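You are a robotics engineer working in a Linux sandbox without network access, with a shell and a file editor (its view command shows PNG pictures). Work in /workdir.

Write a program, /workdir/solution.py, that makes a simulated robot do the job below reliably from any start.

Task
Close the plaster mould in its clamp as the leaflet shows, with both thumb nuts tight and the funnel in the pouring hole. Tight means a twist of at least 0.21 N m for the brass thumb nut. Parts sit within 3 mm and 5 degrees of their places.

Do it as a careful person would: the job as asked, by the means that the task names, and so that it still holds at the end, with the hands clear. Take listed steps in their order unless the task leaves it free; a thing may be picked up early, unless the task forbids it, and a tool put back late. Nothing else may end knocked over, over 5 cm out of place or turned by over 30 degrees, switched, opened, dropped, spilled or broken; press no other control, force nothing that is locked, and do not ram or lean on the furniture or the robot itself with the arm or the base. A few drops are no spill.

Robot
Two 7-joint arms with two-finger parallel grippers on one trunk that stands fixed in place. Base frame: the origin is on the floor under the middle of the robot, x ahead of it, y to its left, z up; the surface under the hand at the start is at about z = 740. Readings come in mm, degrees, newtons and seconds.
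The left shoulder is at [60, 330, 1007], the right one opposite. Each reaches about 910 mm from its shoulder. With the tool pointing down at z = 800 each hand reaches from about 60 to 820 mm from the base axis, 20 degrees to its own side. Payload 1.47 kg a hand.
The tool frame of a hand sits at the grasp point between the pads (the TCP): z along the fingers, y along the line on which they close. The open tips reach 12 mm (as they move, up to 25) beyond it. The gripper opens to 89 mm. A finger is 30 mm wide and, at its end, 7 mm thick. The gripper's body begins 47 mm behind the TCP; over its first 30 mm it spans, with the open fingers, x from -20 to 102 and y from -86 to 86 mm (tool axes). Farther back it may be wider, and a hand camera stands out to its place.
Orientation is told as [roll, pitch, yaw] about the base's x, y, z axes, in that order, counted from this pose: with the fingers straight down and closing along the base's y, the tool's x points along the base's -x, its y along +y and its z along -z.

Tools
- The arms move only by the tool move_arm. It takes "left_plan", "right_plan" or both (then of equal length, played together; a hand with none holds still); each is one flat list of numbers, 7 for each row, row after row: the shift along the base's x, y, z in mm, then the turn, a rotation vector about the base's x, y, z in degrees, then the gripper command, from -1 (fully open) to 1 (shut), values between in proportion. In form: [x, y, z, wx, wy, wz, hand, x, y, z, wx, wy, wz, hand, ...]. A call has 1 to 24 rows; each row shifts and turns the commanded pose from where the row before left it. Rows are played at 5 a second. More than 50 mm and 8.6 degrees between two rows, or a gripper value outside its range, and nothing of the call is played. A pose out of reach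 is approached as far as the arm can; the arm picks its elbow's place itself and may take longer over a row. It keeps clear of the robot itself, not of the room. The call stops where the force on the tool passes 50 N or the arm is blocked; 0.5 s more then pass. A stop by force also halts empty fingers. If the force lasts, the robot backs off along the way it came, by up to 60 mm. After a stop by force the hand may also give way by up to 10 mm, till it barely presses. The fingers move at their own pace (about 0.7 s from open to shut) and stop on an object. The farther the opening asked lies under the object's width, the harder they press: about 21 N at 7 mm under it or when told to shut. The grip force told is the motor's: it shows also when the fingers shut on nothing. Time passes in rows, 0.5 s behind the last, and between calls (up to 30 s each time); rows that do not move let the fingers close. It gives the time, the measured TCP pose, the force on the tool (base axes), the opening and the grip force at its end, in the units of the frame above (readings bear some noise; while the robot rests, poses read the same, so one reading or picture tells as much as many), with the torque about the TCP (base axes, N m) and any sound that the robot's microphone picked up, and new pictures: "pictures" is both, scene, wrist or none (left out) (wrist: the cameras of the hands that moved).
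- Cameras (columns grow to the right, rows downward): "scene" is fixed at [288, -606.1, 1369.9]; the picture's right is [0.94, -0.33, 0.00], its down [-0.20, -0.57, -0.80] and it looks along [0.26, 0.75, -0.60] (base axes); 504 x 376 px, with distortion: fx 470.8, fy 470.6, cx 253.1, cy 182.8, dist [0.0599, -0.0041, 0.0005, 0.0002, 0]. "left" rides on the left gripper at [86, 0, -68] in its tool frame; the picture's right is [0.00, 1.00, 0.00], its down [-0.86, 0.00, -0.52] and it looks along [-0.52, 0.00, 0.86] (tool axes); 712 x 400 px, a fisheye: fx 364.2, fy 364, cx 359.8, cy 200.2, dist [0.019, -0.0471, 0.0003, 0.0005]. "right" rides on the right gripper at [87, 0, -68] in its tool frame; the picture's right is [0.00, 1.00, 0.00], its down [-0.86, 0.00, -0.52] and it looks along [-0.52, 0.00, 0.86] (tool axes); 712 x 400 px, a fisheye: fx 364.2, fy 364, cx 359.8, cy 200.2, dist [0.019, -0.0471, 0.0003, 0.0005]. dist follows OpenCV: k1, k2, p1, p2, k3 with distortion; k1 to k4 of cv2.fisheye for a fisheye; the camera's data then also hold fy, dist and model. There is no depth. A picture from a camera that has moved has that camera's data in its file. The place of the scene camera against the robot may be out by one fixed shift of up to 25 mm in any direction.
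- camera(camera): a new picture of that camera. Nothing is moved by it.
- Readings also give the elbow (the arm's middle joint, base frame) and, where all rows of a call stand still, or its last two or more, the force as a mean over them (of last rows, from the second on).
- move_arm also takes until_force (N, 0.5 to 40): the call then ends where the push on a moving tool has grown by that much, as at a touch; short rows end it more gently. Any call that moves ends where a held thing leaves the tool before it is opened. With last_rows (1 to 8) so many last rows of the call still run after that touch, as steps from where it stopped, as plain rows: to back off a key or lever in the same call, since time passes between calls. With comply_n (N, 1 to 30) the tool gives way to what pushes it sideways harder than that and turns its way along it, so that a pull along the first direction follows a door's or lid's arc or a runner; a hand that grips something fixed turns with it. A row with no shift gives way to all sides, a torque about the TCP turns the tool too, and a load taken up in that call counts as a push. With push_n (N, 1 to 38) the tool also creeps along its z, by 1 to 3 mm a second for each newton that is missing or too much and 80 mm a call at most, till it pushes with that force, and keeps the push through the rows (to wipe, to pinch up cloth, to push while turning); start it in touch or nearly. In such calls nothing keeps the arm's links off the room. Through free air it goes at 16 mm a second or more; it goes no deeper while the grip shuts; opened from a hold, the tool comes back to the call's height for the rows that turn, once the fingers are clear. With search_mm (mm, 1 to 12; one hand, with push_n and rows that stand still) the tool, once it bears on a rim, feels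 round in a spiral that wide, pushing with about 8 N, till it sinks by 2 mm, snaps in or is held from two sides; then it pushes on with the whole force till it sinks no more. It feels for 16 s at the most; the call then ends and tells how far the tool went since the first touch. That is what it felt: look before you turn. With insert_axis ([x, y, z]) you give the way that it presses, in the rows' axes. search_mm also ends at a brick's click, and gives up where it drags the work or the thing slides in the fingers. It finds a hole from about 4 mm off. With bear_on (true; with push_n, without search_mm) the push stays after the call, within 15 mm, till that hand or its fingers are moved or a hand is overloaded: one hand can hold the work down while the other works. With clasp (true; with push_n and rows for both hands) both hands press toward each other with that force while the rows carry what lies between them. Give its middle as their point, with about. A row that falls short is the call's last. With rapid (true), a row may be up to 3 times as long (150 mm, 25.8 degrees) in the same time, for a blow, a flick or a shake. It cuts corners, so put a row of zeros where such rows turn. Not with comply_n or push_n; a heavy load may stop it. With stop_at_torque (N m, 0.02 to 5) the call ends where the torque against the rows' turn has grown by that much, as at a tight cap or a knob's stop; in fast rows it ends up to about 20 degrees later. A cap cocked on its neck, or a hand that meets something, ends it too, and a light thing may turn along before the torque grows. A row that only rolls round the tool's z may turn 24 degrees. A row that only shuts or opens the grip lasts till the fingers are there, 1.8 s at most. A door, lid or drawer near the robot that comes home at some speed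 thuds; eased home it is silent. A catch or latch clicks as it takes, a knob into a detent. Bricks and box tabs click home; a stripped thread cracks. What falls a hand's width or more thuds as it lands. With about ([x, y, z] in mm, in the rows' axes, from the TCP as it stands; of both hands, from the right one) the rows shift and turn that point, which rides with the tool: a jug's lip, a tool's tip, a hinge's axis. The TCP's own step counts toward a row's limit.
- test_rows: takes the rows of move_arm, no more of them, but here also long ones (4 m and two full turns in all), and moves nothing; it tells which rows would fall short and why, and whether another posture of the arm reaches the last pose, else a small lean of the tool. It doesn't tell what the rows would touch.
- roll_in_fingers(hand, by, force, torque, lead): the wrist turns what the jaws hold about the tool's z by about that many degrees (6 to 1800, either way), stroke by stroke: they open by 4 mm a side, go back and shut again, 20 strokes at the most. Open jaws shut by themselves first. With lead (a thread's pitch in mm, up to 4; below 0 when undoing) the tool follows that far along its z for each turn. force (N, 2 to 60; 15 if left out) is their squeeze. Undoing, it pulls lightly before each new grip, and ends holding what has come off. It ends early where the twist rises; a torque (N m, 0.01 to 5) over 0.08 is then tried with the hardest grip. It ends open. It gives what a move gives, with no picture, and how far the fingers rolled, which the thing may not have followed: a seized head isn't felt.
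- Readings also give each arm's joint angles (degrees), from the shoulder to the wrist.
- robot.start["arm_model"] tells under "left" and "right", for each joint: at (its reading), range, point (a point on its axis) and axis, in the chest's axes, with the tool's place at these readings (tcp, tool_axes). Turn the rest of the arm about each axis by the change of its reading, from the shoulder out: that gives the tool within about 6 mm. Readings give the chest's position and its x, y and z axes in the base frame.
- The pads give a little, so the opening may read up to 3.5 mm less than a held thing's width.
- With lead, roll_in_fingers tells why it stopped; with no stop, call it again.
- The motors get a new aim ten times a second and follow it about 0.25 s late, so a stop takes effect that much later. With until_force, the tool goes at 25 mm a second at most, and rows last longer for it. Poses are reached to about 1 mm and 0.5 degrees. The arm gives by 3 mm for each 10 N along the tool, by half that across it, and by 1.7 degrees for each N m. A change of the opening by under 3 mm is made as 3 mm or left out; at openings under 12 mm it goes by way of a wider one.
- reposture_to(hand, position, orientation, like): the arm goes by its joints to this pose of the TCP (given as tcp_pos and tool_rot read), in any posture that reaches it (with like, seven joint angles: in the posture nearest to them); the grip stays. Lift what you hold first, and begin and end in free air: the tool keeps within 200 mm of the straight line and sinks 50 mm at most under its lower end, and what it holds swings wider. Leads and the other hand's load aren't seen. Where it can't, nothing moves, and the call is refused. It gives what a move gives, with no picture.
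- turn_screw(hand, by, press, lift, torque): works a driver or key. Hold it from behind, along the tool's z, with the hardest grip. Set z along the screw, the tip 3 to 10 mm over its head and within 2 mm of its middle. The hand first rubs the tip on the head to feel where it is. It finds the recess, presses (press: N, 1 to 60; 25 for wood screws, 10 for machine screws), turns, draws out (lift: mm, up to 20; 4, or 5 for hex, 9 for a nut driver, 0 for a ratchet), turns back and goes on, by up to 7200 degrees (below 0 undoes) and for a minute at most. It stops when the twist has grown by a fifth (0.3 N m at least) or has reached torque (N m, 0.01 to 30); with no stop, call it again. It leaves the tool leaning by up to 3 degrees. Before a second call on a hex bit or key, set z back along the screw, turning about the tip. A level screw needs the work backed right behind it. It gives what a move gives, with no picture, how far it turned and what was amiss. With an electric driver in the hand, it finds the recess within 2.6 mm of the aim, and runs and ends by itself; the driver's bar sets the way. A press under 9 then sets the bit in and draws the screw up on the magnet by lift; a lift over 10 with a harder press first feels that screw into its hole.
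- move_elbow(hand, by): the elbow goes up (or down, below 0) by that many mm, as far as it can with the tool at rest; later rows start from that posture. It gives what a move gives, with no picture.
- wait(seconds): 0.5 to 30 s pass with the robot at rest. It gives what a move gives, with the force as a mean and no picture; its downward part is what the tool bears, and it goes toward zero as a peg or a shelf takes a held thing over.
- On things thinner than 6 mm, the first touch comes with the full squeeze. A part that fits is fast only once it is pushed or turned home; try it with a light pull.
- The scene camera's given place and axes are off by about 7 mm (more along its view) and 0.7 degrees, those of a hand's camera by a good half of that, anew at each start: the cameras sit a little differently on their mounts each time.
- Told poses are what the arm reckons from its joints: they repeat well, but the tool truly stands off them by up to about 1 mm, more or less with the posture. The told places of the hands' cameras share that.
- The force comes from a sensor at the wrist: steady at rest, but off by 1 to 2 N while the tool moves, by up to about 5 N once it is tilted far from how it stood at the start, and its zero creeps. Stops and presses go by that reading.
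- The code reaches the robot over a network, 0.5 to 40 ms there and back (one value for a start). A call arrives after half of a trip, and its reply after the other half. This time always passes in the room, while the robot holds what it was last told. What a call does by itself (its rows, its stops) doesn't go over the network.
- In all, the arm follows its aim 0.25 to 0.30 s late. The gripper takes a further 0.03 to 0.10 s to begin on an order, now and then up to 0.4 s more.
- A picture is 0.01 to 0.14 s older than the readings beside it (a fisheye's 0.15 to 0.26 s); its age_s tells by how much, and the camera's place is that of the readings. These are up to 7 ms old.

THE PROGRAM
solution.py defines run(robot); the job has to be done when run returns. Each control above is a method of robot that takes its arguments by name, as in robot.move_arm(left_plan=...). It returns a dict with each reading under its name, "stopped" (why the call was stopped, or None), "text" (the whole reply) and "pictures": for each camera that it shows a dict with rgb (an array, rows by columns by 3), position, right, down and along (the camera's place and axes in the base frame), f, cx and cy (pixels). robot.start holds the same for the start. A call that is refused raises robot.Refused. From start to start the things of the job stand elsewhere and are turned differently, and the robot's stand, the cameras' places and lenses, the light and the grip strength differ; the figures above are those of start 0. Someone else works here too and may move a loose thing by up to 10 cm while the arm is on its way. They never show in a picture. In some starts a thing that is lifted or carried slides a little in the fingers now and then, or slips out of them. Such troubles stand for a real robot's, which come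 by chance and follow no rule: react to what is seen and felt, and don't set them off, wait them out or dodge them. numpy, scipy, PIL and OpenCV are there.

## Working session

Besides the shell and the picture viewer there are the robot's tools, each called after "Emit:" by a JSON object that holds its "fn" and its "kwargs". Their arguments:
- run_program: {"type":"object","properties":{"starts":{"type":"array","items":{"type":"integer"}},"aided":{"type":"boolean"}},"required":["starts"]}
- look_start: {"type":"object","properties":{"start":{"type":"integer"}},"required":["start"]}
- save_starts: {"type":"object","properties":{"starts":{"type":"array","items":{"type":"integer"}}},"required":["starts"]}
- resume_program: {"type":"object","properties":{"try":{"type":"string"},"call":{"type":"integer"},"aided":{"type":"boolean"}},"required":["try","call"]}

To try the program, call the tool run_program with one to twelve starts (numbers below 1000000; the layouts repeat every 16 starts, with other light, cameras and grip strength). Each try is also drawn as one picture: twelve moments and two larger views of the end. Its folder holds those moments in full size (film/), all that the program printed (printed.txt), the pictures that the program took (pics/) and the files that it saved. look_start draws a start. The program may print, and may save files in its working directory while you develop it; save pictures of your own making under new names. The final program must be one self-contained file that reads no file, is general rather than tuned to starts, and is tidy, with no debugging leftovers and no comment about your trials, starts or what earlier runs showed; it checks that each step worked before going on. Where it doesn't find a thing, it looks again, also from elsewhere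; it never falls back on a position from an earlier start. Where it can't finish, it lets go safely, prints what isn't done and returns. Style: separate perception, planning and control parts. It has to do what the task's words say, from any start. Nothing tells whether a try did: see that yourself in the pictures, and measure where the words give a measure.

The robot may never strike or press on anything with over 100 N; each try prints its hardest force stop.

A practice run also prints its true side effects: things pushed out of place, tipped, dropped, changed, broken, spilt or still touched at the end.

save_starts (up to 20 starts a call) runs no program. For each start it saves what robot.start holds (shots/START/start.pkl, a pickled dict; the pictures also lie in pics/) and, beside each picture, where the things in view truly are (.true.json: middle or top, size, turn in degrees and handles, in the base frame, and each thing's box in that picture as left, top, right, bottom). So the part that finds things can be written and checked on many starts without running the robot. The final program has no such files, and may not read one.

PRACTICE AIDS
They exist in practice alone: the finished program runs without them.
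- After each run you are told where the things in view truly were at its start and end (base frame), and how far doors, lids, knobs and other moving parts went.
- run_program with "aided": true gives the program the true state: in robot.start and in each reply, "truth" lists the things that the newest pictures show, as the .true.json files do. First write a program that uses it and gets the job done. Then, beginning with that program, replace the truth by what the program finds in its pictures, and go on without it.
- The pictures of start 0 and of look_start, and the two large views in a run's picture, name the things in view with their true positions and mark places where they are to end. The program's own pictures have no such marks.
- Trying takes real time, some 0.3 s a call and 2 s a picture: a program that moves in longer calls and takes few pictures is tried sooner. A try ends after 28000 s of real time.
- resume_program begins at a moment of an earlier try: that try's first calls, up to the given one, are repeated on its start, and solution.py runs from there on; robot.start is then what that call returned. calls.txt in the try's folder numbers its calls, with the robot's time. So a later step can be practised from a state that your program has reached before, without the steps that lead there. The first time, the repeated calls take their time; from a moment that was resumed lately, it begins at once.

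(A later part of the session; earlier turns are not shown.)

```bash
cd /workdir/dev; sed -n 70,285p p2_percep.py
```

```text
        rows, columns = self.image.shape[:2]
        inside = np.all((pixels >= margin) & (pixels < (columns - margin, rows - margin)), axis=-1)
        return inside & (np.linalg.norm((pixels - self.camera.centre) / self.camera.focal, axis=-1) < 0.97)

    def sample(self, pixels, image=None, mode=cv2.INTER_LINEAR):
        return cv2.remap(self.image if image is None else image, np.float32(pixels), None, mode)

    def hides(self, points, others=()):
        """Which points lie behind the fingers or behind the given things."""
        boxes = [(self.tool, low, high) for low, high in finger_boxes(self.opening + 1.5)]
        boxes += [(thing.pose, solid.min(axis=0) - 0.7, solid.max(axis=0) + 0.7)
                  for thing in others for solid in thing.shape.solids]
        hidden = np.zeros(len(points), bool)
        for pose, low, high in boxes:
            eye = apply(inverse(pose), self.eye)
            rays = apply(inverse(pose), points) - eye + 1e-9
            first, second = (np.array(low) - eye) / rays, (np.array(high) - eye) / rays
            enter, leave = np.minimum(first, second).max(axis=1), np.maximum(first, second).min(axis=1)
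            hidden |= (enter < leave) & (enter < 0.985) & (leave > 0)
        return hidden

    def cover(self, solids, margin):
        """Mask of the pixels that convex solids take up, grown by a margin in pixels."""
        mask = np.zeros(self.image.shape[:2], np.uint8)
        for solid in solids:
            loop = outline(solid, self.eye)
            fine = np.linspace(loop, np.roll(loop, -1, axis=0), 6, endpoint=False, axis=1).reshape(-1, 3)
            cv2.fillPoly(mask, [np.int32(self.project(fine).round())], 1)
        return cv2.dilate(mask, disc(margin)) > 0

    def finger_cover(self):
        return self.cover([apply(self.tool, corners(*box)) for box in finger_boxes(self.opening)], 12)


def disc(radius):
    return cv2.getStructuringElement(cv2.MORPH_ELLIPSE, (2 * int(radius) + 1,) * 2)


# ---- Fitting a part's edges to pictures


@dataclass
class Trace:
    """Edge points of a part, and where one picture shows them."""

    points: np.ndarray
    pixels: np.ndarray
    normals: np.ndarray
    found: np.ndarray

    def misses(self, camera, relative):
        return np.sum((camera.project(apply(relative, self.points)) - self.pixels) * self.normals, axis=1)


def trace_edges(view, shape, relative, reach, others):
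    """Search across each visible edge, `reach` pixels each way; `relative` is the pose in the camera."""
    edges = shape.edges(inverse(relative)[:3, 3])
    points = edges[:, :3]
    pixels, ahead, foot = (view.camera.project(apply(relative, at)) for at in
                           (points, points + 0.1 * edges[:, 3:6], points - edges[:, 9:] * Z))
    along = unit(ahead - pixels)
    normals = np.c_[-along[:, 1], along[:, 0]]
    wall = np.sum((foot - pixels) * normals, axis=1)
    keep = view.contains(pixels) & ~((wall > 0.5) & (wall < 4.0))
    keep &= ~view.hides(apply(view.pose @ relative, points), others)
    if not keep.any():
        return Trace(points[keep], pixels[keep], normals[keep], keep[keep])
    edges, pixels, along, normals = edges[keep], pixels[keep], along[keep], normals[keep]

    steps = np.arange(-reach - 2.5, reach + 2.6, 0.5)
    across = pixels[:, None] + normals[:, None] * steps[:, None]
    colours = sum(view.sample(across + side * along[:, None], mode=cv2.INTER_CUBIC) for side in (-1, 0, 1)) / 3
    fall = -2 * ndimage.gaussian_filter1d(np.einsum("nsc,nc->ns", colours, edges[:, 6:9]), 1.6, axis=1, order=1)
    peaks = (fall[:, 1:-1] >= fall[:, :-2]) & (fall[:, 1:-1] > fall[:, 2:]) & (np.abs(steps[1:-1]) <= reach)
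    merit = np.where(peaks, fall[:, 1:-1] * (1 - 0.4 * (steps[1:-1] / reach) ** 2), 0)
    rows, best = np.arange(len(edges)), merit.argmax(axis=1) + 1
    before, peak, after = (fall[rows, best + k] for k in (-1, 0, 1))
    place = steps[best] + np.clip(0.25 * (before - after) / np.minimum(before - 2 * peak + after, -1e-6), -0.5, 0.5)
    return Trace(edges[:, :3], pixels + normals * place[:, None], normals, merit.max(axis=1) > 4.0)


def solve_edges(shape, views, relative, slack, reaches, others=(), tolerance=1.0):
    """Find the numbers for which `relative(numbers, view)` lays the part's edges on the pictures.

    `slack` is each number's expected size. Returns them, the share of the visible edge
    points that the pictures confirm, and how many these are.
    """
    slack = np.asarray(slack, float)
    free = np.flatnonzero(slack)
    numbers = np.zeros(len(slack))
    for reach in reaches:
        traces = [trace_edges(view, shape, relative(numbers, view), reach, others) for view in views]
        if sum(trace.found.sum() for trace in traces) < 10:
            return numbers, 0.0, 0
        found = np.concatenate([trace.found for trace in traces])

        def misses(at):
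            return np.concatenate([trace.misses(view.camera, relative(at, view)) for trace, view in zip(traces, views)])

        miss = misses(numbers)
        slopes = np.stack([(misses(numbers + 0.01 * np.eye(len(slack))[k]) - miss) / 0.01 for k in free], axis=1)
        step = np.zeros(len(free))
        for spread in np.array([0.6, 0.4, 0.3, 0.2, 0.2]) * reach:
            weights = found / (1 + ((miss + slopes @ step) / spread) ** 2) ** 2
            normal = slopes.T @ (slopes * weights[:, None]) + np.diag(slack[free] ** -2.0)
            step = -np.linalg.solve(normal, slopes.T @ (weights * miss) + numbers[free] / slack[free] ** 2)
        numbers[free] += step
    confirmed = found & (np.abs(misses(numbers)) < tolerance)
    return numbers, confirmed.mean(), int(confirmed.sum())


@dataclass
class Fit:
    pose: np.ndarray
    support: float
    count: int

    def good(self, support=0.6):
        return self.support >= support and self.count >= 10


def fit_pose(shape, pose, views, slack, reaches=(8, 5, 3, 2, 2), others=(), axes=None, tolerance=1.0):
    """Refine a pose; `slack` is in the given axes (the base's by default) about the part's middle."""
    frame = placed(np.eye(4) if axes is None else axes, apply(pose, shape.height / 2 * Z))
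    local = inverse(frame) @ pose
    sights = {view: inverse(view.pose) @ frame for view in views}
    numbers, support, count = solve_edges(shape, views, lambda at, view: sights[view] @ nudge(at) @ local,
                                          slack, reaches, others, tolerance)
    return Fit(frame @ nudge(numbers) @ local, support, count)


def fit_resting(thing, views, height_slack=0.0, **options):
    """Refine the place of a thing that rests on something level."""
    spins = not thing.shape.turned or abs(thing.pose[2, 2]) < 0.99
    return fit_pose(thing.shape, thing.pose, views, (10, 10, height_slack, 0, 0, 10 * spins), **options)


def least_support(thing):
    """The share of a thing's edges that has to be confirmed; brass sides mirror the dark mat and show few."""
    return 0.4 if thing.shape is PIN or abs(thing.pose[2, 2]) < 0.99 else 0.6


def fit_held(load, view, others=()):
    """Find a held part's pose in the tool; it may have slid down between the fingers."""
    shape, axes = load.shape.held(view.opening), level_frame(view.tool)
    drift = 0.2 if shape.turned else 2.0
    best = None
    for drop in (0, 4, 8):
        fit = fit_pose(shape, shift(z=-drop) @ view.tool @ load.pose, [view], (drift, 0.1, 2, 0.1, drift, 0.3),
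                       others=others, axes=axes, tolerance=1.5)
        if best is None or fit.support > best.support + 0.1:
            best = fit
    return Fit(inverse(view.tool) @ best.pose, best.support, best.count)


def calibrate(camera, views, base):
    """Correct a camera's mount from pictures of the base, whose height has to be known."""
    starts = {view: inverse(view.pose) @ base.pose for view in views}
    numbers, support, count = solve_edges(
        BASE, views, lambda at, view: inverse(nudge(at[:6])) @ starts[view] @ nudge(at[6:]),
        (8, 8, 8, 1, 1, 1, 10, 10, 0, 0.02, 0.02, 5), (24, 16, 10, 6, 4, 2, 2), tolerance=1.5)
    fit = Fit(base.pose @ nudge(numbers[6:]), support, count)
    if fit.good():
        camera.correction = camera.correction @ nudge(numbers[:6])
    return fit


def centre_on_fingers(view):
    """Shift a camera's correction so that the shut fingertips, seen against the plate, lie on the tool's axis."""
    across, back = np.meshgrid(np.arange(-12, 12.01, 0.05), np.arange(2, 7))
    points = np.dstack([np.full(across.shape, FINGER_HALF_WIDTH), across, tip_reach(0) - back])
    profile = view.sample(view.project(apply(view.tool, points)), mode=cv2.INTER_CUBIC).mean(axis=(0, 2))
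    slope = ndimage.gaussian_filter1d(profile, 5, order=1)
    error = (across[0, slope.argmin()] + across[0, slope.argmax()]) / 2
    if abs(error) < 1.5:
        view.camera.correction = inverse(view.told) @ shift(*-error * view.tool[:3, 1]) @ view.pose


# ---- Finding things on the table

CELL = 1.5
LEAST_RATING = 0.52
AREA_LOW, AREA_HIGH = np.array([240.0, -480.0]), np.array([930.0, 480.0])
GRID = np.stack(np.meshgrid(*(np.arange(low, high, CELL) for low, high in zip(AREA_LOW, AREA_HIGH)),
                            indexing="ij"), axis=-1)


def cells_of(points):
    """Fractional (row, column) on the table's grid."""
    return (points[..., :2] - AREA_LOW) / CELL


def index_of(points):
    """The nearest cells on the table's grid, as an index into it."""
    return tuple(np.clip(cells_of(points).round().astype(int), 0, np.array(GRID.shape[:2]) - 1).T)


def paint(grid, cells, value):
    """Fill the convex hull of the given (row, column) points."""
    hull = cv2.convexHull(np.int32(cells[:, ::-1] * 16))
    cv2.fillConvexPoly(grid, hull, value, shift=4)
    return grid


def patches(mask):
    labels, count = ndimage.label(mask)
    return [labels == label for label in range(1, count + 1)]


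def colour_evidence(image):
    """For each colour class, how much each pixel looks like it: from -1 to 1."""
    red, green, blue = cv2.split(cv2.GaussianBlur(image, (0, 0), 0.8))
    total = red + green + blue + 30
    warmth, blueness = (green - blue) / total, (blue - red) / total
    grey = cv2.morphologyEx(green, cv2.MORPH_OPEN, disc(2))
    mat = np.percentile(grey[:len(grey) * 6 // 10], 40)
```

```bash
cd /workdir/dev; cat p3_plan.py
```

```text
# ======================================================================================
# Planning
# ======================================================================================

REACH, WRIST_LENGTH = 724.0, 247.0


class Chain:
    """The kinematics of one arm, solved for postures with the elbow up."""

    def __init__(self, start, side):
        model = start["arm_model"][side]
        chest = shift(*start["chest position"])
        chest[:3, :3] = np.array(start["chest axes"]).T
        self.home, self.limits = np.array(model["at"]), np.array(model["range"])
        self.points = apply(chest, model["point"])
        self.axes = unit(np.array(model["axis"]) @ chest[:3, :3].T)
        tool = shift(*model["tcp"])
        tool[:3, :3] = Rotation.from_matrix(np.array(model["tool_axes"]).T).as_matrix()
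        self.tool = chest @ tool
        self.shoulder = self.points[0]
        self.outward = np.sign(self.shoulder[1])

    def forward(self, joints):
        """The tool's pose, and a point and the axis of each joint."""
        spins = Rotation.from_rotvec(self.axes * (joints - self.home)[:, None], degrees=True).as_matrix()
        pose, points, axes = np.eye(4), np.empty((7, 3)), np.empty((7, 3))
        for k, (spin, point) in enumerate(zip(spins, self.points)):
            points[k], axes[k] = pose[:3, :3] @ point + pose[:3, 3], pose[:3, :3] @ self.axes[k]
            pose[:3, :3] = pose[:3, :3] @ spin
            pose[:3, 3] = points[k] - pose[:3, :3] @ point
        return pose @ self.tool, points, axes

    def spans(self, tool, margin=0.0):
        return np.linalg.norm(apply(tool, -WRIST_LENGTH * Z) - self.shoulder) < REACH - margin

    def solve(self, goal):
        """Joint angles for a tool pose, or None where it is not comfortably within reach."""
        if not self.spans(goal):
            return None
        wrist = apply(goal, -WRIST_LENGTH * Z) - self.shoulder
        joints = np.array([-self.outward * np.degrees(np.arctan2(wrist[1], wrist[0])), 30, 0, 85, 0, 65, 0])
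        pose, _, axes = self.forward(joints)
        twist = Rotation.from_matrix(goal[:3, :3] @ pose[:3, :3].T).as_quat(canonical=True)
        joints[6] = np.degrees(2 * np.arctan2(twist[:3] @ axes[6], twist[3]))
        for _ in range(25):
            pose, points, axes = self.forward(joints)
            error = np.r_[offset(pose, goal), -joints[2]] * (1, 1, 1, 3.5, 3.5, 3.5, 3.5)
            if np.abs(error).max() < 0.2:
                joints[6] = (joints[6] + 180) % 360 - 180
                inside = np.all((joints > self.limits[:, 0] + 7) & (joints < self.limits[:, 1] - 7))
                free = points[4, 2] > TABLE + 110 and np.hypot(*points[4, :2]) > 300
                return joints if inside and free and joints[3] > 25 and joints[5] > 12 else None
            slopes = np.vstack([np.radians(np.cross(axes, pose[:3, 3] - points).T), 3.5 * axes.T, 3.5 * np.eye(7)[2]])
            step = np.linalg.solve(slopes.T @ slopes + 0.005 * np.eye(7), slopes.T @ error)
            joints = joints + step * min(1.0, 25 / np.abs(step).max())
        return None

    def overhead(self, pose):
        """A pose at travel height over the given one, drawn toward the shoulder if its reach is short."""
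        high = raised(pose, gripper_skin(30.0), TRAVEL_HEIGHT)
        inward = unit((self.shoulder - pose[:3, 3]) * (1, 1, 0))
        for back in range(0, 61, 2) if high[2, 3] > pose[2, 3] else ():
            if self.spans(shift(*back * inward) @ high, 1.0):
                return shift(*back * inward) @ high
        return high

    @staticmethod
    def strain(joints):
        """A cost for postures near the wrist's end stops or with the arm nearly straight."""
        roll, elbow = abs(joints[6]), joints[3]
        return np.sum(np.square([max(roll - 140, 0) / 15, roll / 400, max(55 - elbow, 0) / 15, joints[4] / 100]))

    def swing(self, joints, goal_joints):
        """The tool's poses while all joints turn evenly."""
        return [self.forward(between)[0] for between in np.linspace(joints, goal_joints, 16)]

    def sweep(self, start, joints, goal, goal_joints):
        """Poses on the straight line to the goal, turned as the joints would turn the tool."""
        count = int(max(np.linalg.norm(goal[:3, 3] - start[:3, 3]) / 15, np.abs(goal_joints - joints).max() / 5)) + 1
        first, last = (offset(self.forward(q)[0], pose)[3:] for q, pose in ((joints, start), (goal_joints, goal)))
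        poses = []
        for share in np.arange(1, count + 1) / count:
            pose = turn(first + share * (last - first)) @ self.forward(joints + share * (goal_joints - joints))[0]
            poses.append(placed(pose, start[:3, 3] + share * (goal[:3, 3] - start[:3, 3])))
        return poses


def box_skin(low, high, spacing):
    axes = [np.linspace(a, b, int(np.ceil((b - a) / spacing)) + 1) for a, b in zip(low, high)]
    points = np.stack(np.meshgrid(*axes), axis=-1).reshape(-1, 3)
    return points[np.any(np.isclose(points, low) | np.isclose(points, high), axis=1)]


@functools.lru_cache
def gripper_skin(*openings):
    """Points on the gripper's surface, with the fingers at each of the given openings."""
    skins = [box_skin(low, high, 4.0 if high[2] > 0 else 7.0) for width in openings for low, high in finger_boxes(width)]
    return np.vstack(skins + [box_skin(low, high, 8.0 if high[2] > -60 else 18.0) for low, high in BODY_BOXES])


def part_skin(shape):
    vertices = np.vstack(shape.solids)
    return vertices if shape.turned else box_skin(vertices.min(axis=0), vertices.max(axis=0), 6.0)


class Terrain:
    """How high the things on the table stand, for keeping clear of them."""

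    MARGINS = (1, 2, 3, 5, 8)
    COSTS = (np.inf, 20.0, 6.0, 1.5, 0.4, 0.0)

    def __init__(self, clutter, things):
        self.heights = clutter.copy()
        for solid in (solid for thing in things for solid in thing.solids()):
            top = paint(np.zeros_like(clutter), cells_of(solid), float(solid[:, 2].max() - TABLE))
            np.maximum(self.heights, top, out=self.heights)
        self.grown = [cv2.dilate(self.heights, disc(margin)) for margin in self.MARGINS]

    def headroom(self, points, level=-1):
        """The least height of the points above the things within a margin around them."""
        return (points[:, 2] - TABLE - self.grown[level][index_of(points)]).min()

    def room(self, height=0.0):
        """For each cell, how far it is to the nearest thing that stands higher than that."""
        return cv2.distanceTransform(np.uint8(self.heights <= height), cv2.DIST_L2, 5) * CELL

    def crowding(self, points):
        """A cost for how close the points come to things beside them; infinite if they touch."""
        level = 0
        while level < len(self.MARGINS) and self.headroom(points, level) > 0.9:
            level += 1
        return self.COSTS[level]

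    def skirt(self, tool, skin):
        """The tool's pose, drawn up and back until the given points on it pass over everything."""
        for _ in range(25):
            if self.headroom(apply(tool, skin)) > 5:
                break
            tool = shift(x=-8, z=5) @ tool
        return tool


# ---- Choosing how to take a part and where to put it

CARRY_HEIGHT = TABLE + STUD_TOP + 12
TRAVEL_HEIGHT = TABLE + 135
HOVER = 45.0
FINGER_ROOM = 11.0

# For each part: the height on its axis at which it is pinched, and how much lower the fingertips go.
PINCHES = {BLUE: (12, 8.5), PINK: (12, 8), BAR: (6, 4), PIN: (22, 8), NUT: (10, 6.5), FUNNEL: (35, 9)}


@dataclass
class Goal:
    """A pose for a part: in a slot, or else on the table."""

    pose: np.ndarray
    slot: object
    cost: float


@dataclass
class Move:
    """One pick and place. `pose` is the thing's, and `grip` is the tool in that frame once the fingers are shut."""

    side: str
    thing: Thing
    pose: np.ndarray
    pick: np.ndarray
    grip: np.ndarray
    goal: Goal
    cost: float


@dataclass
class Slide:
    """Sliding a thing along under shut fingertips, which begin at `tool`."""

    side: str
    thing: Thing
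    tool: np.ndarray
    by: np.ndarray


def equivalents(shape, pose):
    """Poses that look the same as the given one and keep the part's y axis level."""
    tilted = abs(pose[2, 2]) < 0.99
    poses = [pose @ turn(Z, spin) for spin in range(0, 360, 15 if shape.turned and not tilted else 180)]
    if shape is PIN and tilted:
        poses += [other @ shift(z=PIN.height) @ turn(Y, 180) for other in poses]
    return poses


def aligned(shape, seat, pose):
    """The seat, turned about its own axis as near to the given pose as the part's symmetry allows."""
    local = inverse(seat) @ pose
    spin = np.degrees(np.arctan2(local[1, 0] - local[0, 1], local[0, 0] + local[1, 1]))
    return seat @ turn(Z, spin if shape.turned else 180 * round(spin / 180))


def pinch_pose(shape, pose, pitch, slide, roll):
    """The tool's pose for a grip across the part's y axis, and the tool in the part's frame once it is shut."""
    height, depth = PINCHES[shape]
    pinch = apply(pose, (slide, 0, height))
    depth = min(depth, pinch[2] - min(apply(pose, solid)[:, 2].min() for solid in shape.solids) - 1.6)
    if slide and shape is BLUE:
        depth -= 3.0
    frame = level_frame(placed(pose, pinch)) if shape.turned else placed(pose, pinch)
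    tool = turn(Y, pitch) @ TOOL_DOWN
    side = 1 if pitch > 0 else -1
    corner = apply(tool, (-side * FINGER_HALF_WIDTH, 0, tip_reach(shape.width)))
    slope = np.tan(np.radians(max(abs(pitch), 0.01)))
    chord = min(depth / slope, 2 * FINGER_HALF_WIDTH / np.hypot(1, slope)) - depth * slope
    lift = (shape.width / 2 + FINGER_ROOM) * np.sin(np.radians(abs(roll)))
    tool = placed(tool, np.array([side * chord / 2, 0, lift - depth]) - corner)
    return frame @ turn(X, roll) @ tool, inverse(pose) @ frame @ tool


def raised(tool, skin, height):
    """The tool's pose lifted until the given points on it are at least at that height."""
    return shift(z=max(0.0, height - apply(tool, skin)[:, 2].min())) @ tool


class Planner:
    """Finds the arm, the grip and the goal for moving one thing."""

    STAGING_COST = 14.0
    MISHAP_COST = 2.0  # for a pose like one in which something went wrong
    MOST_TILT = 60.0
    NUT_DROP = 12.0  # how far a nut may fall when slanted fingers cannot set it right down
    PITCHES = (0, 10, -10, 20, -20, 30, -30, 45, -45, 56, -56)

    def __init__(self, chains, scene, thing, slot=None, openings=None):
        self.chains, self.thing, self.shape = chains, thing, thing.shape
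        self.terrain = Terrain(scene.clutter, scene.things(slot or thing))
        self.mishaps = np.array(scene.mishaps).reshape(-1, 4, 4)
        self.skin = gripper_skin(*openings or (self.shape.width, self.shape.width + FINGER_ROOM))

    def pose_cost(self, side, tool, rise):
        """The cost of coming straight down to a tool pose from `rise` mm above it."""
        chain = self.chains[side]
        outward = chain.outward * tool[1, 3]
        if outward < -170 or not chain.spans(tool):
            return np.inf
        cost = self.terrain.crowding(apply(tool, self.skin))
        for pose in (shift(z=rise) @ tool, tool):
            joints = chain.solve(pose) if cost < np.inf else None
            if joints is None:
                return np.inf
        gaps = np.abs(self.mishaps - tool)
        repeats = np.sum((gaps[:, :2, 3].max(axis=1) < 12) & (gaps[:, :3, :3].max(axis=(1, 2)) < 0.45))
        return cost + chain.strain(joints) + max(0.0, -outward) / 100 + self.MISHAP_COST * repeats

    def grips(self, pose):
        """Ways to take the thing, each with its least cost, the cheapest first."""
        slides, rolls = ((0,), (0,)) if self.shape.turned else ((0, 18, -18), (0, 4, -4))
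        options = [(abs(pitch) / 7 + abs(slide) / 5 + abs(roll), same,
                    *pinch_pose(self.shape, same, pitch, slide, roll))
                   for same in equivalents(self.shape, pose)
                   for pitch, slide, roll in itertools.product(self.PITCHES, slides, rolls)]
        return sorted(options, key=FIRST)

    def variants(self, goals):
        return [Goal(same, goal.slot, goal.cost) for goal in goals for same in equivalents(self.shape, goal.pose)]

    def best_goal(self, side, grip, goals, bound=np.inf):
        """The cheapest goal for a part held in a certain way, with its full cost."""
        best = Goal(None, None, bound)
        tools = np.array([goal.pose for goal in goals]).reshape(-1, 4, 4) @ grip
        tilts = np.degrees(np.arccos(np.clip(-tools[:, 2, 2], -1, 1)))
        leasts = np.array([goal.cost for goal in goals]) + tilts / 7
        for k in np.argsort(leasts, kind="stable"):
            goal, tool = goals[k], tools[k]
            if leasts[k] < best.cost and tilts[k] < (1 if goal.slot and self.shape is NUT else self.MOST_TILT):
                drop = raised(tool, self.skin, TABLE + 1.5)[2, 3] - tool[2, 3] if self.shape is NUT else 0.0
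                drop, rise = min(drop, self.NUT_DROP), max(CARRY_HEIGHT - goal.pose[2, 3], 20)
                cost = leasts[k] + drop / 2 + self.pose_cost(side, shift(z=drop) @ tool, rise)
                best = Goal(goal.pose, goal.slot, cost) if cost < best.cost else best
        return best

    def best_move(self, pose, goals, bound):
        """The cheapest move from a pose to one of the goals, or None if all cost more than the bound."""
        best, places, goals = None, {}, self.variants(goals)
        floor = min((goal.cost for goal in goals), default=np.inf)
        for least, same, pick, grip in self.grips(pose):
            for side in self.chains:
                key = side, tuple(grip.round(2).ravel() + 0.0)
                if least + (places[key].cost if key in places else floor) >= bound:
                    continue
                cost = least + self.pose_cost(side, pick, CARRY_HEIGHT - TABLE)
                if cost + floor < bound and key not in places:
                    places[key] = self.best_goal(side, grip, goals, bound)
                if key in places and cost + places[key].cost < bound and places[key].pose is not None:
                    bound = cost + places[key].cost
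                    best = Move(side, self.thing, same, pick, grip, places[key], bound)
        return best

    def remoteness(self, spots):
        """A cost for spots that are not in easy reach of both arms."""
        farthest = np.max([np.linalg.norm(spots - chain.shoulder[:2], axis=-1) for chain in self.chains.values()], axis=0)
        return np.abs(farthest - 610) / 40 + np.abs(spots[..., 1]) / 100

    def stages(self, tilt, yaws):
        """Goals on free parts of the table that both arms reach."""
        spots = GRID[::16, ::16][self.terrain.room()[::16, ::16] > self.shape.length / 2 + 32]
        spots = spots[spots[:, 0] > 350]
        costs = self.remoteness(spots)
        chosen = []
        for k in np.argsort(costs):
            if len(chosen) < 6 and all(np.linalg.norm(spots[k] - spots[other]) > 70 for other in chosen):
                chosen.append(k)
        rest = lying(self.shape, tilt)
        return [Goal(shift(*spots[k], TABLE) @ turn(Z, yaw) @ rest, None, self.STAGING_COST + costs[k])
                for k in chosen for yaw in yaws]

    def next_move(self, seats, bound):
        """A move straight to one of the seats, or else one that brings the thing nearer to that."""
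        pose = self.thing.pose
        upright = self.stages(0, (0,) if self.shape.turned else (0, 45, 90, 135))
        move = self.best_move(pose, seats + upright, bound)
        if move or pose[2, 2] > 0.99 or not self.shape.turned:
            return move
        goals = []
        for goal in self.stages(90, range(0, 180 if self.shape is PIN else 360, 30)):
            onward = self.best_move(goal.pose, upright, min([goal.cost for goal in goals] + [60]) + 3)
            goals += [Goal(goal.pose, None, onward.cost)] if onward else []
        return self.best_move(pose, goals, bound)

    def ways_out(self, outline_points):
        """Shifts that bring the thing into free room or nearer to the arms, the best first."""
        room = self.terrain.room(outline_points[:, 2].min() - TABLE + 1)
        ways = []
        for direction, length in itertools.product(ring(1.0, 0.0, 12), (20, 40, 60)):
            gaps = np.array([room[index_of(outline_points + direction * gone)] for gone in range(0, length + 1, 5)])
            brushes = np.sum(gaps < 2.5, axis=1)
            if brushes.max() <= brushes[0]:
                end = (self.thing.middle() + direction * length)[:2]
                ways.append((4 * self.remoteness(end) + length / 20 - min(gaps[-1].min(), 30), direction * length))
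        return [by for _, by in sorted(ways, key=FIRST)]

    def best_slide(self):
        """A slide for a thing that cannot be gripped where it is, or None."""
        if self.shape in (PIN, FUNNEL) and self.thing.pose[2, 2] > 0.99:
            return None
        points = apply(self.thing.pose, part_skin(self.shape))
        top = points[points[:, 2] > points[:, 2].max() - 1].mean(axis=0)
        touches = []
        for side, yaw, pitch in itertools.product(self.chains, range(0, 360, 30), (0, 30)):
            tool = turn(Z, yaw) @ turn(Y, pitch) @ TOOL_DOWN
            tool = placed(tool, top - apply(tool, (-FINGER_HALF_WIDTH * (pitch > 0), 0, tip_reach(0))))
            touches.append((pitch / 7 + self.pose_cost(side, tool, HOVER), side, tool))
        touches = sorted((touch for touch in touches if touch[0] < np.inf), key=FIRST)
        for by, (_, side, tool) in itertools.product(self.ways_out(points), touches):
            if all(self.pose_cost(side, shift(*share * by) @ tool, HOVER) < np.inf for share in (0.3, 0.6, 1)):
                return Slide(side, self.thing, tool, by)
        return None


def plan_step(chains, scene, slots):
    """The best next move toward filling one of the slots, else a slide that may make one possible, or None."""
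    seats = [Goal(scene.seat(slot), slot, 0.0) for slot in slots]
    stock, best = scene.stock(slots[0].shape), None
    for thing in stock:
        best = Planner(chains, scene, thing).next_move(seats, best.cost if best else 100.0) or best
    for thing in stock:
        best = best or Planner(chains, scene, thing, openings=(0.0,)).best_slide()
    return best


def plan_set_down(chains, scene, side, load, pose):
    """A goal on the table for a held part that now has the given pose, or None."""
    planner = Planner(chains, scene, Thing(load.shape, pose))
    tilt = min(load.shape.tilts, key=lambda tilt: abs(tilt - angle_between(pose[:3, 2], Z)))
    goals = planner.variants(planner.stages(tilt, range(0, 360, 30)))
    return planner.best_goal(side, inverse(load.pose), goals).pose


def plan_visit(chains, scene, slot):
    """The arm that best reaches the part in a slot, and its upright grip in the slot's frame; or None."""
    seat = scene.base.pose @ slot.pose
    planner = Planner(chains, scene, Thing(slot.shape, seat), slot)
    tools = [pinch_pose(slot.shape, same, 0, 0, 0)[0] for same in equivalents(slot.shape, seat)]
    cost, side, tool = min(((planner.pose_cost(side, tool, HOVER + slot.start), side, tool)
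                            for side in chains for tool in tools), key=FIRST)
    return (side, inverse(seat) @ tool) if cost < np.inf else None
```

```bash
cd /workdir/dev; cat p4_ctrl.py
```

```text
# ======================================================================================
# Control
# ======================================================================================

FULLY_OPEN = 88.8
TOUCH_GIVE = 0.5
PRESS_FORCE = 8.0
DRAG_FORCE = 5.0


class Trouble(Exception):
    """A step did not go as planned; the job may be taken up again after a new look."""


class Arm:
    """One arm with its gripper and camera. Heights are counted so that the table lies at TABLE."""

    def __init__(self, robot, side):
        self.robot, self.side = robot, side
        self.chain = Chain(robot.start, side)
        self.datum = np.zeros(3)
        self.calibrated = self.parked = False
        self.load = None
        self.read(robot.start)
        self.aim = self.pose
        self.asked_opening = FULLY_OPEN
        self.camera = Camera(robot.start["pictures"][side], self.pose)
        self.camera.balance(robot.start["pictures"][side]["rgb"])

    def read(self, reply):
        self.reply = reply
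        self.pose = shift(*self.datum) @ shift(*reply[self.side + "_tcp_pos"])
        self.pose[:3, :3] = Rotation.from_euler("xyz", reply[self.side + "_tool_rot"], degrees=True).as_matrix()
        self.pose = self.pose @ TOOL_DOWN
        self.joints = np.array(reply[self.side + "_joint angles"])
        self.force = np.array(reply[self.side + "_wrist_force"])
        self.moment = np.array(reply[self.side + "_moment"])
        self.opening = reply[self.side + "_width"]
        return reply["stopped"]

    def play(self, steps, **options):
        """Play rows of shift and turn; returns why the robot stopped early, or None."""
        command = float(np.clip(1 - 2 * self.asked_opening / FULLY_OPEN, -1, 1))
        for first in range(0, len(steps), 24):
            rows = steps[first:first + 24]
            plan = [value for step in rows for value in (*map(float, step), command)]
            stopped = self.read(self.robot.move_arm(**{self.side + "_plan": plan}, **options))
            if stopped:
                self.aim = self.pose
                return stopped
            for step in rows:
                self.aim = moved(self.aim, step)
        return None

    def follow(self, poses, stride=40.0, **options):
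        """Go through the poses, `stride` mm a row at most."""
        steps = []
        for start, goal in zip([self.aim, *poses], poses):
            step = offset(start, goal)
            count = int(max(np.linalg.norm(step[:3]) / stride, np.linalg.norm(step[3:]) / 8.0)) + 1
            steps += [step / count] * count
        return self.play(steps, **options)

    def go(self, *poses, stride=40.0):
        """Move through free air."""
        for path in (poses, poses[-1:]):
            stopped = self.follow(path, stride)
            if stopped:
                raise Trouble(f"the {self.side} arm was {stopped}")
            if np.linalg.norm(offset(self.pose, poses[-1])) < 3:
                return
            self.aim = self.pose
        raise Trouble(f"the {self.side} arm fell short of its pose")

    def feel(self, goal, force=3.0, stride=1.5):
        """Creep toward a pose until the tool meets something; returns whether it did."""
        stopped = self.follow([goal], stride, until_force=force)
        if stopped and "as was asked" not in stopped:
            raise Trouble(f"the {self.side} arm was {stopped}")
        return bool(stopped)

    def settle(self, goal, across=0.45, tries=3):
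        """Go to a pose by the readings, working off the error that the joints' friction leaves."""
        for attempt in range(tries):
            error = offset(self.pose, goal)
            if np.hypot(*error[:2]) < across and abs(error[2]) < 0.8 and np.linalg.norm(error[3:]) < 0.5:
                break
            self.aim = moved(goal, -error * (0.7 if attempt else 1.0))
            self.go(goal, stride=12.0)
        self.aim = goal

    def press(self, rows=14, **options):
        """Press the held part straight down."""
        stopped = self.play([np.zeros(6)] * rows, push_n=PRESS_FORCE, insert_axis=[0, 0, -1], **options)
        self.aim = self.pose
        if self.opening < 3:
            raise Trouble(f"the {self.side} arm was {stopped}")

    def drag(self, by):
        """Move sideways while pressing lightly on what lies under the fingertips."""
        rows = int(np.linalg.norm(by) / 4)
        stopped = self.play([np.r_[by / rows, 0, 0, 0]] * rows, push_n=DRAG_FORCE, insert_axis=[0, 0, -1])
        self.aim = self.pose
        if stopped:
            raise Trouble(f"the {self.side} arm was {stopped}")

    def seek(self):
        """Press down and feel round until the held part sinks into its place."""
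        self.press(2, search_mm=3)

    def screw(self, degrees, torque):
        """Turn what lies between the fingers clockwise; returns how far, and the twist that stopped it, if any."""
        stopped = self.read(self.robot.roll_in_fingers(
            hand=self.side, by=float(np.clip(degrees, 6, 1800)), force=15, torque=torque, lead=THREAD_PITCH)) or ""
        self.aim, self.asked_opening, self.load = self.pose, self.opening, None
        slipping = re.search(r"about ([\d.]+) N m", stopped)
        twist = torque if "torque asked" in stopped else float(slipping[1]) if slipping else 0.0
        return self.reply["fingers rolled"], twist

    def posture(self, pose):
        joints = self.chain.solve(pose)
        if joints is None:
            raise Trouble(f"a pose is out of the {self.side} arm's reach")
        return joints

    def glide(self, goal, skin, terrain):
        """Go to a pose on a line that keeps the given points on the tool over everything."""
        path = self.chain.sweep(self.aim, self.joints, goal, self.posture(goal))
        self.go(*[terrain.skirt(raised(pose, skin, CARRY_HEIGHT), skin) for pose in path[:-1]], goal)

    def travel(self, goal, terrain):
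        """Go by the joints to a pose in free air, into the posture with the elbow up."""
        joints, skin = self.posture(goal), gripper_skin(30.0)
        if any(terrain.headroom(apply(pose, skin)) < 25 for pose in self.chain.swing(self.joints, joints)):
            return self.glide(goal, skin, terrain)
        angles = Rotation.from_matrix((goal @ TOOL_DOWN)[:3, :3]).as_euler("xyz", degrees=True)
        try:
            stopped = self.read(self.robot.reposture_to(
                hand=self.side, position=(goal[:3, 3] - self.datum).tolist(),
                orientation=angles.tolist(), like=joints.tolist()))
        except self.robot.Refused:
            return self.glide(goal, skin, terrain)
        self.aim = self.pose if stopped else goal
        if stopped:
            raise Trouble(f"the {self.side} arm was {stopped}")

    def rise(self):
        high = self.chain.overhead(self.aim)
        if high[2, 3] > self.aim[2, 3] + 1:
            self.go(high)

    def transit(self, goal, opening, terrain):
        """Go up, over and down to a pose, with empty fingers."""
        self.rise()
        self.grip(opening)
        high = self.chain.overhead(goal)
        self.travel(high, terrain)
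        if high[2, 3] > goal[2, 3] + 1:
            self.go(goal, stride=25.0)

    def holds(self, shape):
        return abs(self.opening - shape.width + 1) < 3.5

    def grip(self, opening):
        if opening != self.asked_opening:
            self.asked_opening = opening
            self.play([np.zeros(6)])

    def shift_datum(self, by):
        self.datum += by
        self.read(self.reply)
        self.aim = shift(*by) @ self.aim

    def match_readings(self, views, tools):
        """Remove the fixed offset between the tool's readings and the camera's, from pictures at several yaws."""
        design = np.vstack([np.c_[np.eye(3)[:, :2], tool[:3, :3]] for tool in tools])
        gaps = np.concatenate([view.told[:3, 3] - tool[:3, 3] for view, tool in zip(views, tools)])
        numbers = np.linalg.lstsq(design, gaps, rcond=None)[0]
        self.shift_datum(np.r_[numbers[:2], 0.0])
        self.camera.mount[:3, 3] = numbers[2:]

    def rest(self):
        self.read(self.robot.wait(seconds=0.5))

    def look(self):
        self.rest()
        picture = self.robot.camera(camera=self.side)["pictures"][self.side]
        return View(self.camera, picture, self.opening, self.datum[2])

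    def upright(self, x, y, z, yaw):
        """A pose with the fingers down; the yaw counts outward, which is the way the wrist can turn."""
        return shift(x, y, z) @ turn(Z, self.chain.outward * yaw) @ TOOL_DOWN

    def mirrored(self, x, y, z, yaw):
        return self.upright(x, self.chain.outward * y, z, yaw)
```

```bash
cd /workdir/dev; cat p5_job.py
```

```text
# Poses of the left hand as (x, y, z, yaw); the right hand's are their mirror images.
PARK = (380, 330, 1080, 40)
OVERVIEWS = [(480, 30, 1010, 10), (400, 70, 1060, 10), (570, 90, 990, 10)]
SURVEY_POSES = [(660, 80, 930, 5), (520, 80, 930, 5), (370, 70, 930, 5),
                (370, 250, 930, 15), (520, 310, 930, 20), (690, 280, 930, 20)]
SURVEY_SHIFTS = [(0, 0, 0, 0), (-30, 40, 15, 15), (10, -30, 20, 30)]

TIGHT_TORQUE, LEAST_TORQUE = 0.30, 0.24  # N m; a weak grip slips before the first is reached
PATIENCE = 12  # setbacks in a row before the job is given up
MOVES_PER_STEP = 10


class Job:
    """Works through the leaflet's steps with both arms, one at a time."""

    def __init__(self, robot):
        self.arms = {side: Arm(robot, side) for side in ("left", "right")}
        self.chains = {side: arm.chain for side, arm in self.arms.items()}
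        self.scene = Scene()
        self.active = self.arms["left"]
        self.setbacks = (Trouble, robot.Refused)
        self.tight = False

    # ---- Getting about

    def terrain(self):
        return Terrain(self.scene.clutter, self.scene.things())

    def reach(self, arm, goal, opening=FULLY_OPEN):
        """Bring an empty hand to a pose, with the other arm parked."""
        self.park(*(other for other in self.arms.values() if other is not arm))
        self.active, arm.parked = arm, False
        arm.transit(goal, opening, self.terrain())

    def park(self, arm):
        if not arm.parked:
            arm.transit(arm.mirrored(*PARK), FULLY_OPEN, self.terrain())
            arm.parked = True

    def visit(self, slot):
        """Bring an open hand over a slot; returns the arm and its grip in the slot's frame."""
        plan = plan_visit(self.chains, self.scene, slot)
        if plan is None:
            raise Trouble(f"the place of the {slot.shape.name} is out of reach")
        arm, grip = self.arms[plan[0]], plan[1]
        tool = shift(z=HOVER + self.scene.height(slot)) @ self.scene.base.pose @ slot.pose @ grip
        self.reach(arm, tool, slot.shape.width + FINGER_ROOM)
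        return arm, grip

    # ---- Looking around

    def spot_base(self, arm):
        for overview in OVERVIEWS:
            self.reach(arm, arm.mirrored(*overview))
            rating, pose = Survey([arm.look()]).find(BASE)
            if rating > LEAST_RATING:
                return Thing(BASE, pose)
        raise Trouble("the clamp's base is nowhere to be seen")

    def touch_plate(self, arm, base):
        """Learn the height of the base's plate with shut fingers; returns a view of them just over it."""
        spot = base.pose[:3, 3] + 15 * unit((arm.chain.shoulder - base.pose[:3, 3]) * (1, 1, 0))
        yaw = 10 + (arm.chain.outward * heading(base.pose) - 10) % 180
        touch = arm.upright(*spot[:2], TABLE + BASE.height + tip_reach(0), yaw)
        if arm.chain.solve(shift(z=70) @ touch) is None:
            return None
        self.reach(arm, shift(z=70) @ touch, 0)
        if arm.feel(shift(z=10) @ touch, 4.0, 5.0) or not arm.feel(shift(z=-8) @ touch, 2.5, 1.0):
            raise Trouble("the base's plate is not where it was seen")
        arm.rest()
        arm.shift_datum((touch[2, 3] - TOUCH_GIVE - arm.pose[2, 3]) * Z)
        arm.go(shift(z=3) @ touch)
        return arm.look()

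    def calibrate_arm(self, arm):
        """Find the table's height by touch, and the camera's true mount from pictures of the base."""
        base = self.spot_base(arm)
        fingers = self.touch_plate(arm, base)
        toward = (arm.chain.shoulder - base.pose[:3, 3]) * (1, 1, 0)
        spot = base.pose[:3, 3] + unit(toward) * max(0, np.linalg.norm(toward) - 660)
        views, tools = [], []
        for height, yaw in ((880, 170), (880, 90), (880, 10), (980, 10)):
            self.reach(arm, arm.upright(*spot[:2], height, yaw))
            views.append(arm.look())
            tools.append(arm.pose)
        arm.match_readings(views, tools)
        fit = calibrate(arm.camera, views, base)
        if not fit.good(0.85):
            raise Trouble(f"the {arm.side} camera could not be calibrated")
        if fingers:
            if np.linalg.norm((fingers.tool - fit.pose)[:2, 3]) > 30:
                raise Trouble("the fingers missed the middle of the base's plate")
            centre_on_fingers(fingers)
        self.scene.base = Thing(BASE, fit.pose)
        arm.calibrated = True

    def survey(self, attempt):
        """Picture the whole table with both hands, from other places each time, and find everything anew."""
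        views = []
        for arm in sorted(self.arms.values(), key=lambda arm: arm is not self.active):
            if not arm.calibrated:
                self.calibrate_arm(arm)
            for pose in OVERVIEWS[:1] + SURVEY_POSES:
                self.reach(arm, arm.mirrored(*np.add(pose, SURVEY_SHIFTS[attempt % len(SURVEY_SHIFTS)])))
                views.append(arm.look())
        if not self.scene.update(Survey(views)):
            raise Trouble("the clamp's base is nowhere to be seen")

    def inspect(self, arm, slot):
        """See from two heights whether the slot under the open hand has its part."""
        views = [arm.look()]
        arm.rise()
        return self.scene.review(slot, [*views, arm.look()])

    # ---- Moving one part

    def spot(self, arm, thing):
        """Find a thing anew under the hand; returns the view."""
        view = arm.look()
        fit = refind(thing, view, self.scene.things(thing))
        if not fit.good(least_support(thing)):
            raise Trouble(f"the {thing.shape.name} is not where it was")
        thing.pose = fit.pose
        return view

    def slide(self, plan):
        """Slide a thing along the table with shut fingertips on its top."""
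        arm, thing = self.arms[plan.side], plan.thing
        in_part = inverse(thing.pose) @ plan.tool
        self.reach(arm, shift(z=HOVER) @ plan.tool, 0)
        self.spot(arm, thing)
        arm.go(shift(z=HOVER) @ thing.pose @ in_part)
        if not arm.feel(shift(z=-0.7 * thing.shape.height) @ thing.pose @ in_part, 3.0, 3.0):
            raise Trouble(f"the {thing.shape.name} is not under the fingers")
        arm.drag(plan.by)
        arm.go(shift(z=HOVER) @ arm.aim, stride=10.0)
        thing.pose = shift(*plan.by) @ thing.pose
        self.spot(arm, thing)

    def close_in(self, arm, move):
        """Bring open fingers around the move's thing; returns False if it lies so far off that it needs a new plan."""
        thing, shape = move.thing, move.thing.shape
        thing.pose, in_part = move.pose, inverse(move.pose) @ move.pick
        others = self.scene.things(thing)
        self.reach(arm, shift(z=CARRY_HEIGHT - TABLE) @ move.pick, shape.width + FINGER_ROOM)
        above = self.spot(arm, thing)
        if np.linalg.norm(offset(move.pose, thing.pose)) > 7:
            return False
        arm.settle(shift(z=HOVER) @ thing.pose @ in_part, 0.8, 2)
        if arm.feel(shift(z=0.7) @ thing.pose @ in_part, 4.0, 4.0):
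            raise Trouble(f"a finger met something beside the {shape.name}")
        close = arm.look()
        options = dict(reaches=(7, 5, 3, 2, 2), others=others, tolerance=1.5)
        if not fit_resting(thing, [close], 1.5, **options).good(least_support(thing)):
            raise Trouble(f"the {shape.name} is not between the fingers")
        thing.pose = fit_resting(thing, [close, above], 1.5, **options).pose
        arm.settle(thing.pose @ in_part, 0.6, 2)
        return True

    def grasp(self, arm, move):
        """Shut the fingers, which centres the thing between them, and see how it then lies in the tool."""
        thing, shape = move.thing, move.thing.shape
        others = self.scene.things(thing)
        arm.grip(0)
        view = arm.look()
        if not arm.holds(shape):
            arm.grip(shape.width + FINGER_ROOM)
            raise Trouble(f"the fingers did not close on the {shape.name}")
        held = placed(inverse(move.grip), apply(inverse(view.tool), thing.pose[:3, 3]) * (1, 0, 1))
        fit = fit_pose(shape.held(arm.opening), view.tool @ held, [view], (1, 0.2, 0.1, 0.3, 0.3, 0.5),
                       (5, 3, 2, 2), others, level_frame(view.tool), 1.5)
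        arm.load = Thing(shape, inverse(view.tool) @ fit.pose if fit.good(least_support(thing)) else held)
        self.scene.loose.remove(thing)

    def carry(self, arm, goal):
        """Lift the held part and bring it over its goal."""
        shape, held = arm.load.shape, arm.load.pose
        skin = np.vstack([gripper_skin(shape.width), apply(held, part_skin(shape))])
        arm.go(raised(arm.aim, skin, CARRY_HEIGHT), stride=15.0)
        arm.glide(raised(shift(z=25) @ goal @ inverse(held), skin, CARRY_HEIGHT), skin, self.terrain())

    def check_load(self, arm, view):
        """Follow how the held part lies in the fingers; returns whether it was seen there."""
        if not arm.holds(arm.load.shape):
            raise Trouble(f"the {arm.load.shape.name} has slipped")
        fit = fit_held(arm.load, view, self.scene.things())
        if fit.good(0.3):
            arm.load.pose = fit.pose
        return fit.good(0.3)

    def aim_at(self, arm, slot):
        """Look at the held part and at its seat; returns the tool's pose with the part seated."""
        view = arm.look()
        if not self.check_load(arm, view):
            raise Trouble(f"the {slot.shape.name} is not seen between the fingers")
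        part = Thing(slot.shape, view.tool @ arm.load.pose)
        if not self.scene.refit([view], slot.guide, [part]):
            raise Trouble("the clamp is not where it was")
        return aligned(slot.shape, self.scene.seat(slot), part.pose) @ inverse(arm.load.pose)

    def lower_into(self, arm, slot):
        """Bring the held part down into its slot by sight, and by feel if it catches."""
        if arm.feel(shift(z=slot.entry + 8) @ self.aim_at(arm, slot), 5.0, 5.0):
            raise Trouble(f"something is in the way of the {slot.shape.name}")
        tool = self.aim_at(arm, slot)
        home, allowance = shift(z=slot.start) @ tool, min(0.7 * (slot.entry - slot.start), 3.5)
        arm.settle(shift(z=slot.entry + 3) @ tool)
        arm.feel(shift(z=-3) @ home, 4.0, 1.2)
        arm.press()
        if offset(home, arm.pose)[2] > min(allowance, 2.5):
            arm.seek()
        miss = offset(home, arm.pose)
        if miss[2] > allowance or np.hypot(*miss[:2]) > slot.shape.width / 2:
            raise Trouble(f"the {slot.shape.name} does not go into its place")

    @staticmethod
    def release(arm, shape):
        arm.grip(shape.width + FINGER_ROOM)
        arm.load = None
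        arm.go(shift(z=HOVER) @ arm.aim, stride=10.0)

    def leave(self, arm, slot):
        """Let go of a part in its slot, and see that it sits there."""
        self.release(arm, slot.shape)
        if not self.inspect(arm, slot):
            raise Trouble(f"the {slot.shape.name} does not sit in its place")

    def let_down(self, arm):
        """Lower the held part until it rests on something, and let go."""
        lowest = apply(arm.aim, gripper_skin(arm.load.shape.width))[:, 2].min()
        arm.feel(shift(z=TABLE - lowest) @ arm.aim, 3.0, 1.0)
        self.release(arm, arm.load.shape)

    def set_down(self, arm, goal):
        """Put the held part on the table."""
        shape = arm.load.shape
        self.check_load(arm, arm.look())
        tool = raised(goal @ inverse(arm.load.pose), gripper_skin(shape.width), TABLE)
        arm.feel(shift(z=8) @ tool, 4.0, 4.0)
        self.let_down(arm)
        self.scene.loose.append(Thing(shape, goal))

    def perform(self, move):
        arm, slot = self.arms[move.side], move.goal.slot
        if not self.close_in(arm, move):
            return
        self.grasp(arm, move)
        self.carry(arm, move.goal.pose)
        if slot:
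            self.lower_into(arm, slot)
            self.run_down(arm, slot.start)
            self.leave(arm, slot)
        else:
            self.set_down(arm, move.goal.pose)

    # ---- The nuts

    @staticmethod
    def run_down(arm, height):
        """Spin a nut down until it just meets the bar, which then stays level while the other one goes on."""
        while height > 0.4:
            rolled, twist = arm.screw((height - 0.2) / THREAD_PITCH * 360, TIGHT_TORQUE)
            if twist or rolled < 6:
                return
            height -= rolled / 360 * THREAD_PITCH

    def straddle(self, slot):
        """Bring open fingers around a nut on its stud; returns the arm."""
        arm, grip = self.visit(slot)
        if not self.scene.review(slot, [arm.look()]):
            raise Trouble("a nut is not on its stud")
        tool = shift(z=self.scene.height(slot) + 0.5) @ self.scene.base.pose @ slot.pose @ grip
        arm.settle(shift(z=18) @ tool, 0.8, 2)
        if arm.feel(tool, 4.0, 3.0):
            raise Trouble("a finger met something beside a nut")
        arm.settle(tool)
        return arm

    def tighten(self, slots):
        """Tighten the nuts in turn, until each has held the torque twice running while down on the bar."""
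        for slot in slots:
            if self.scene.height(slot) > 2.0:
                arm = self.straddle(slot)
                self.run_down(arm, self.scene.height(slot))
                self.leave(arm, slot)
        streak = 0
        for slot in itertools.islice(itertools.cycle(slots), 10):
            arm = self.straddle(slot)
            _, twist = arm.screw(720, TIGHT_TORQUE)
            self.leave(arm, slot)
            streak = streak + 1 if twist >= LEAST_TORQUE and self.scene.height(slot) < 2.5 else 0
            if streak == 2 * len(slots):
                self.tight = True
                return
        raise Trouble("the nuts do not get tight")

    # ---- The whole job

    def check_slots(self, step):
        """Parts that are missing from the table, or lie right over their slots, may be in them already."""
        scene = self.scene
        for slot in scene.vacancies(step):
            loose, stock = scene.loose, scene.stock(slot.shape)
            there = [thing for thing in stock if np.linalg.norm(thing.middle()[:2] - scene.seat(slot)[:2, 3]) < 4]
            if there or len(stock) < len(scene.vacancies(step)):
                scene.loose = [thing for thing in loose if thing not in there]
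                if not self.inspect(self.visit(slot)[0], slot):
                    scene.loose = loose

    def do_step(self, step):
        """Fill one step's slots."""
        shape = step[0].shape
        self.check_slots(step)
        for _ in range(MOVES_PER_STEP):
            if not self.scene.vacancies(step):
                return
            plan = plan_step(self.chains, self.scene, self.scene.vacancies(step))
            if plan is None:
                raise Trouble(f"no {shape.name} is seen within reach")
            if isinstance(plan, Slide):
                self.slide(plan)
            else:
                self.perform(plan)
        raise Trouble(f"the {shape.name} does not get to its place")

    def empty_hand(self):
        """After a setback, put a part that is still held on the table, or else down where it is, and lift the hand."""
        arm = self.active
        arm.rest()
        if arm.load and arm.opening > 3:
            goal = plan_set_down(self.chains, self.scene, arm.side, arm.load, arm.pose @ arm.load.pose)
            if goal is not None:
                with contextlib.suppress(*self.setbacks):
                    self.carry(arm, goal)
                    self.set_down(arm, goal)
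        if arm.load and arm.opening > 3:
            self.let_down(arm)
        arm.load = None
        arm.rise()

    def work(self):
        """Do the job, with a new look at the table after each setback."""
        progress, last_progress = 0, 0
        for attempt in itertools.count():
            try:
                self.empty_hand()
                self.survey(attempt)
                for step in STEPS:
                    self.do_step(step)
                    if step[0].shape is NUT and not self.tight:
                        self.tighten(step[::-1])
                return
            except self.setbacks as setback:
                print(f"Setback: {setback}.")
                self.scene.mishaps.append(self.active.pose)
            if len(self.scene.fitted) > progress:
                progress, last_progress = len(self.scene.fitted), attempt
            if attempt - last_progress >= PATIENCE:
                return

    def finish(self):
        """Take the hands away and tell how far the job got."""
        try:
            self.empty_hand()
            self.park(self.active)
        except self.setbacks as setback:
            print(f"The hands could not be taken away: {setback}.")
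        undone = [f"a {slot.shape.name} is not in its place" for slot in self.scene.vacancies()]
        undone += [] if self.tight else ["the nuts are not tight"]
        print("Not done: " + "; ".join(undone) + "." if undone else "The mould is closed, clamped and has its funnel.")


def run(robot):
    job = Job(robot)
    job.work()
    job.finish()
```

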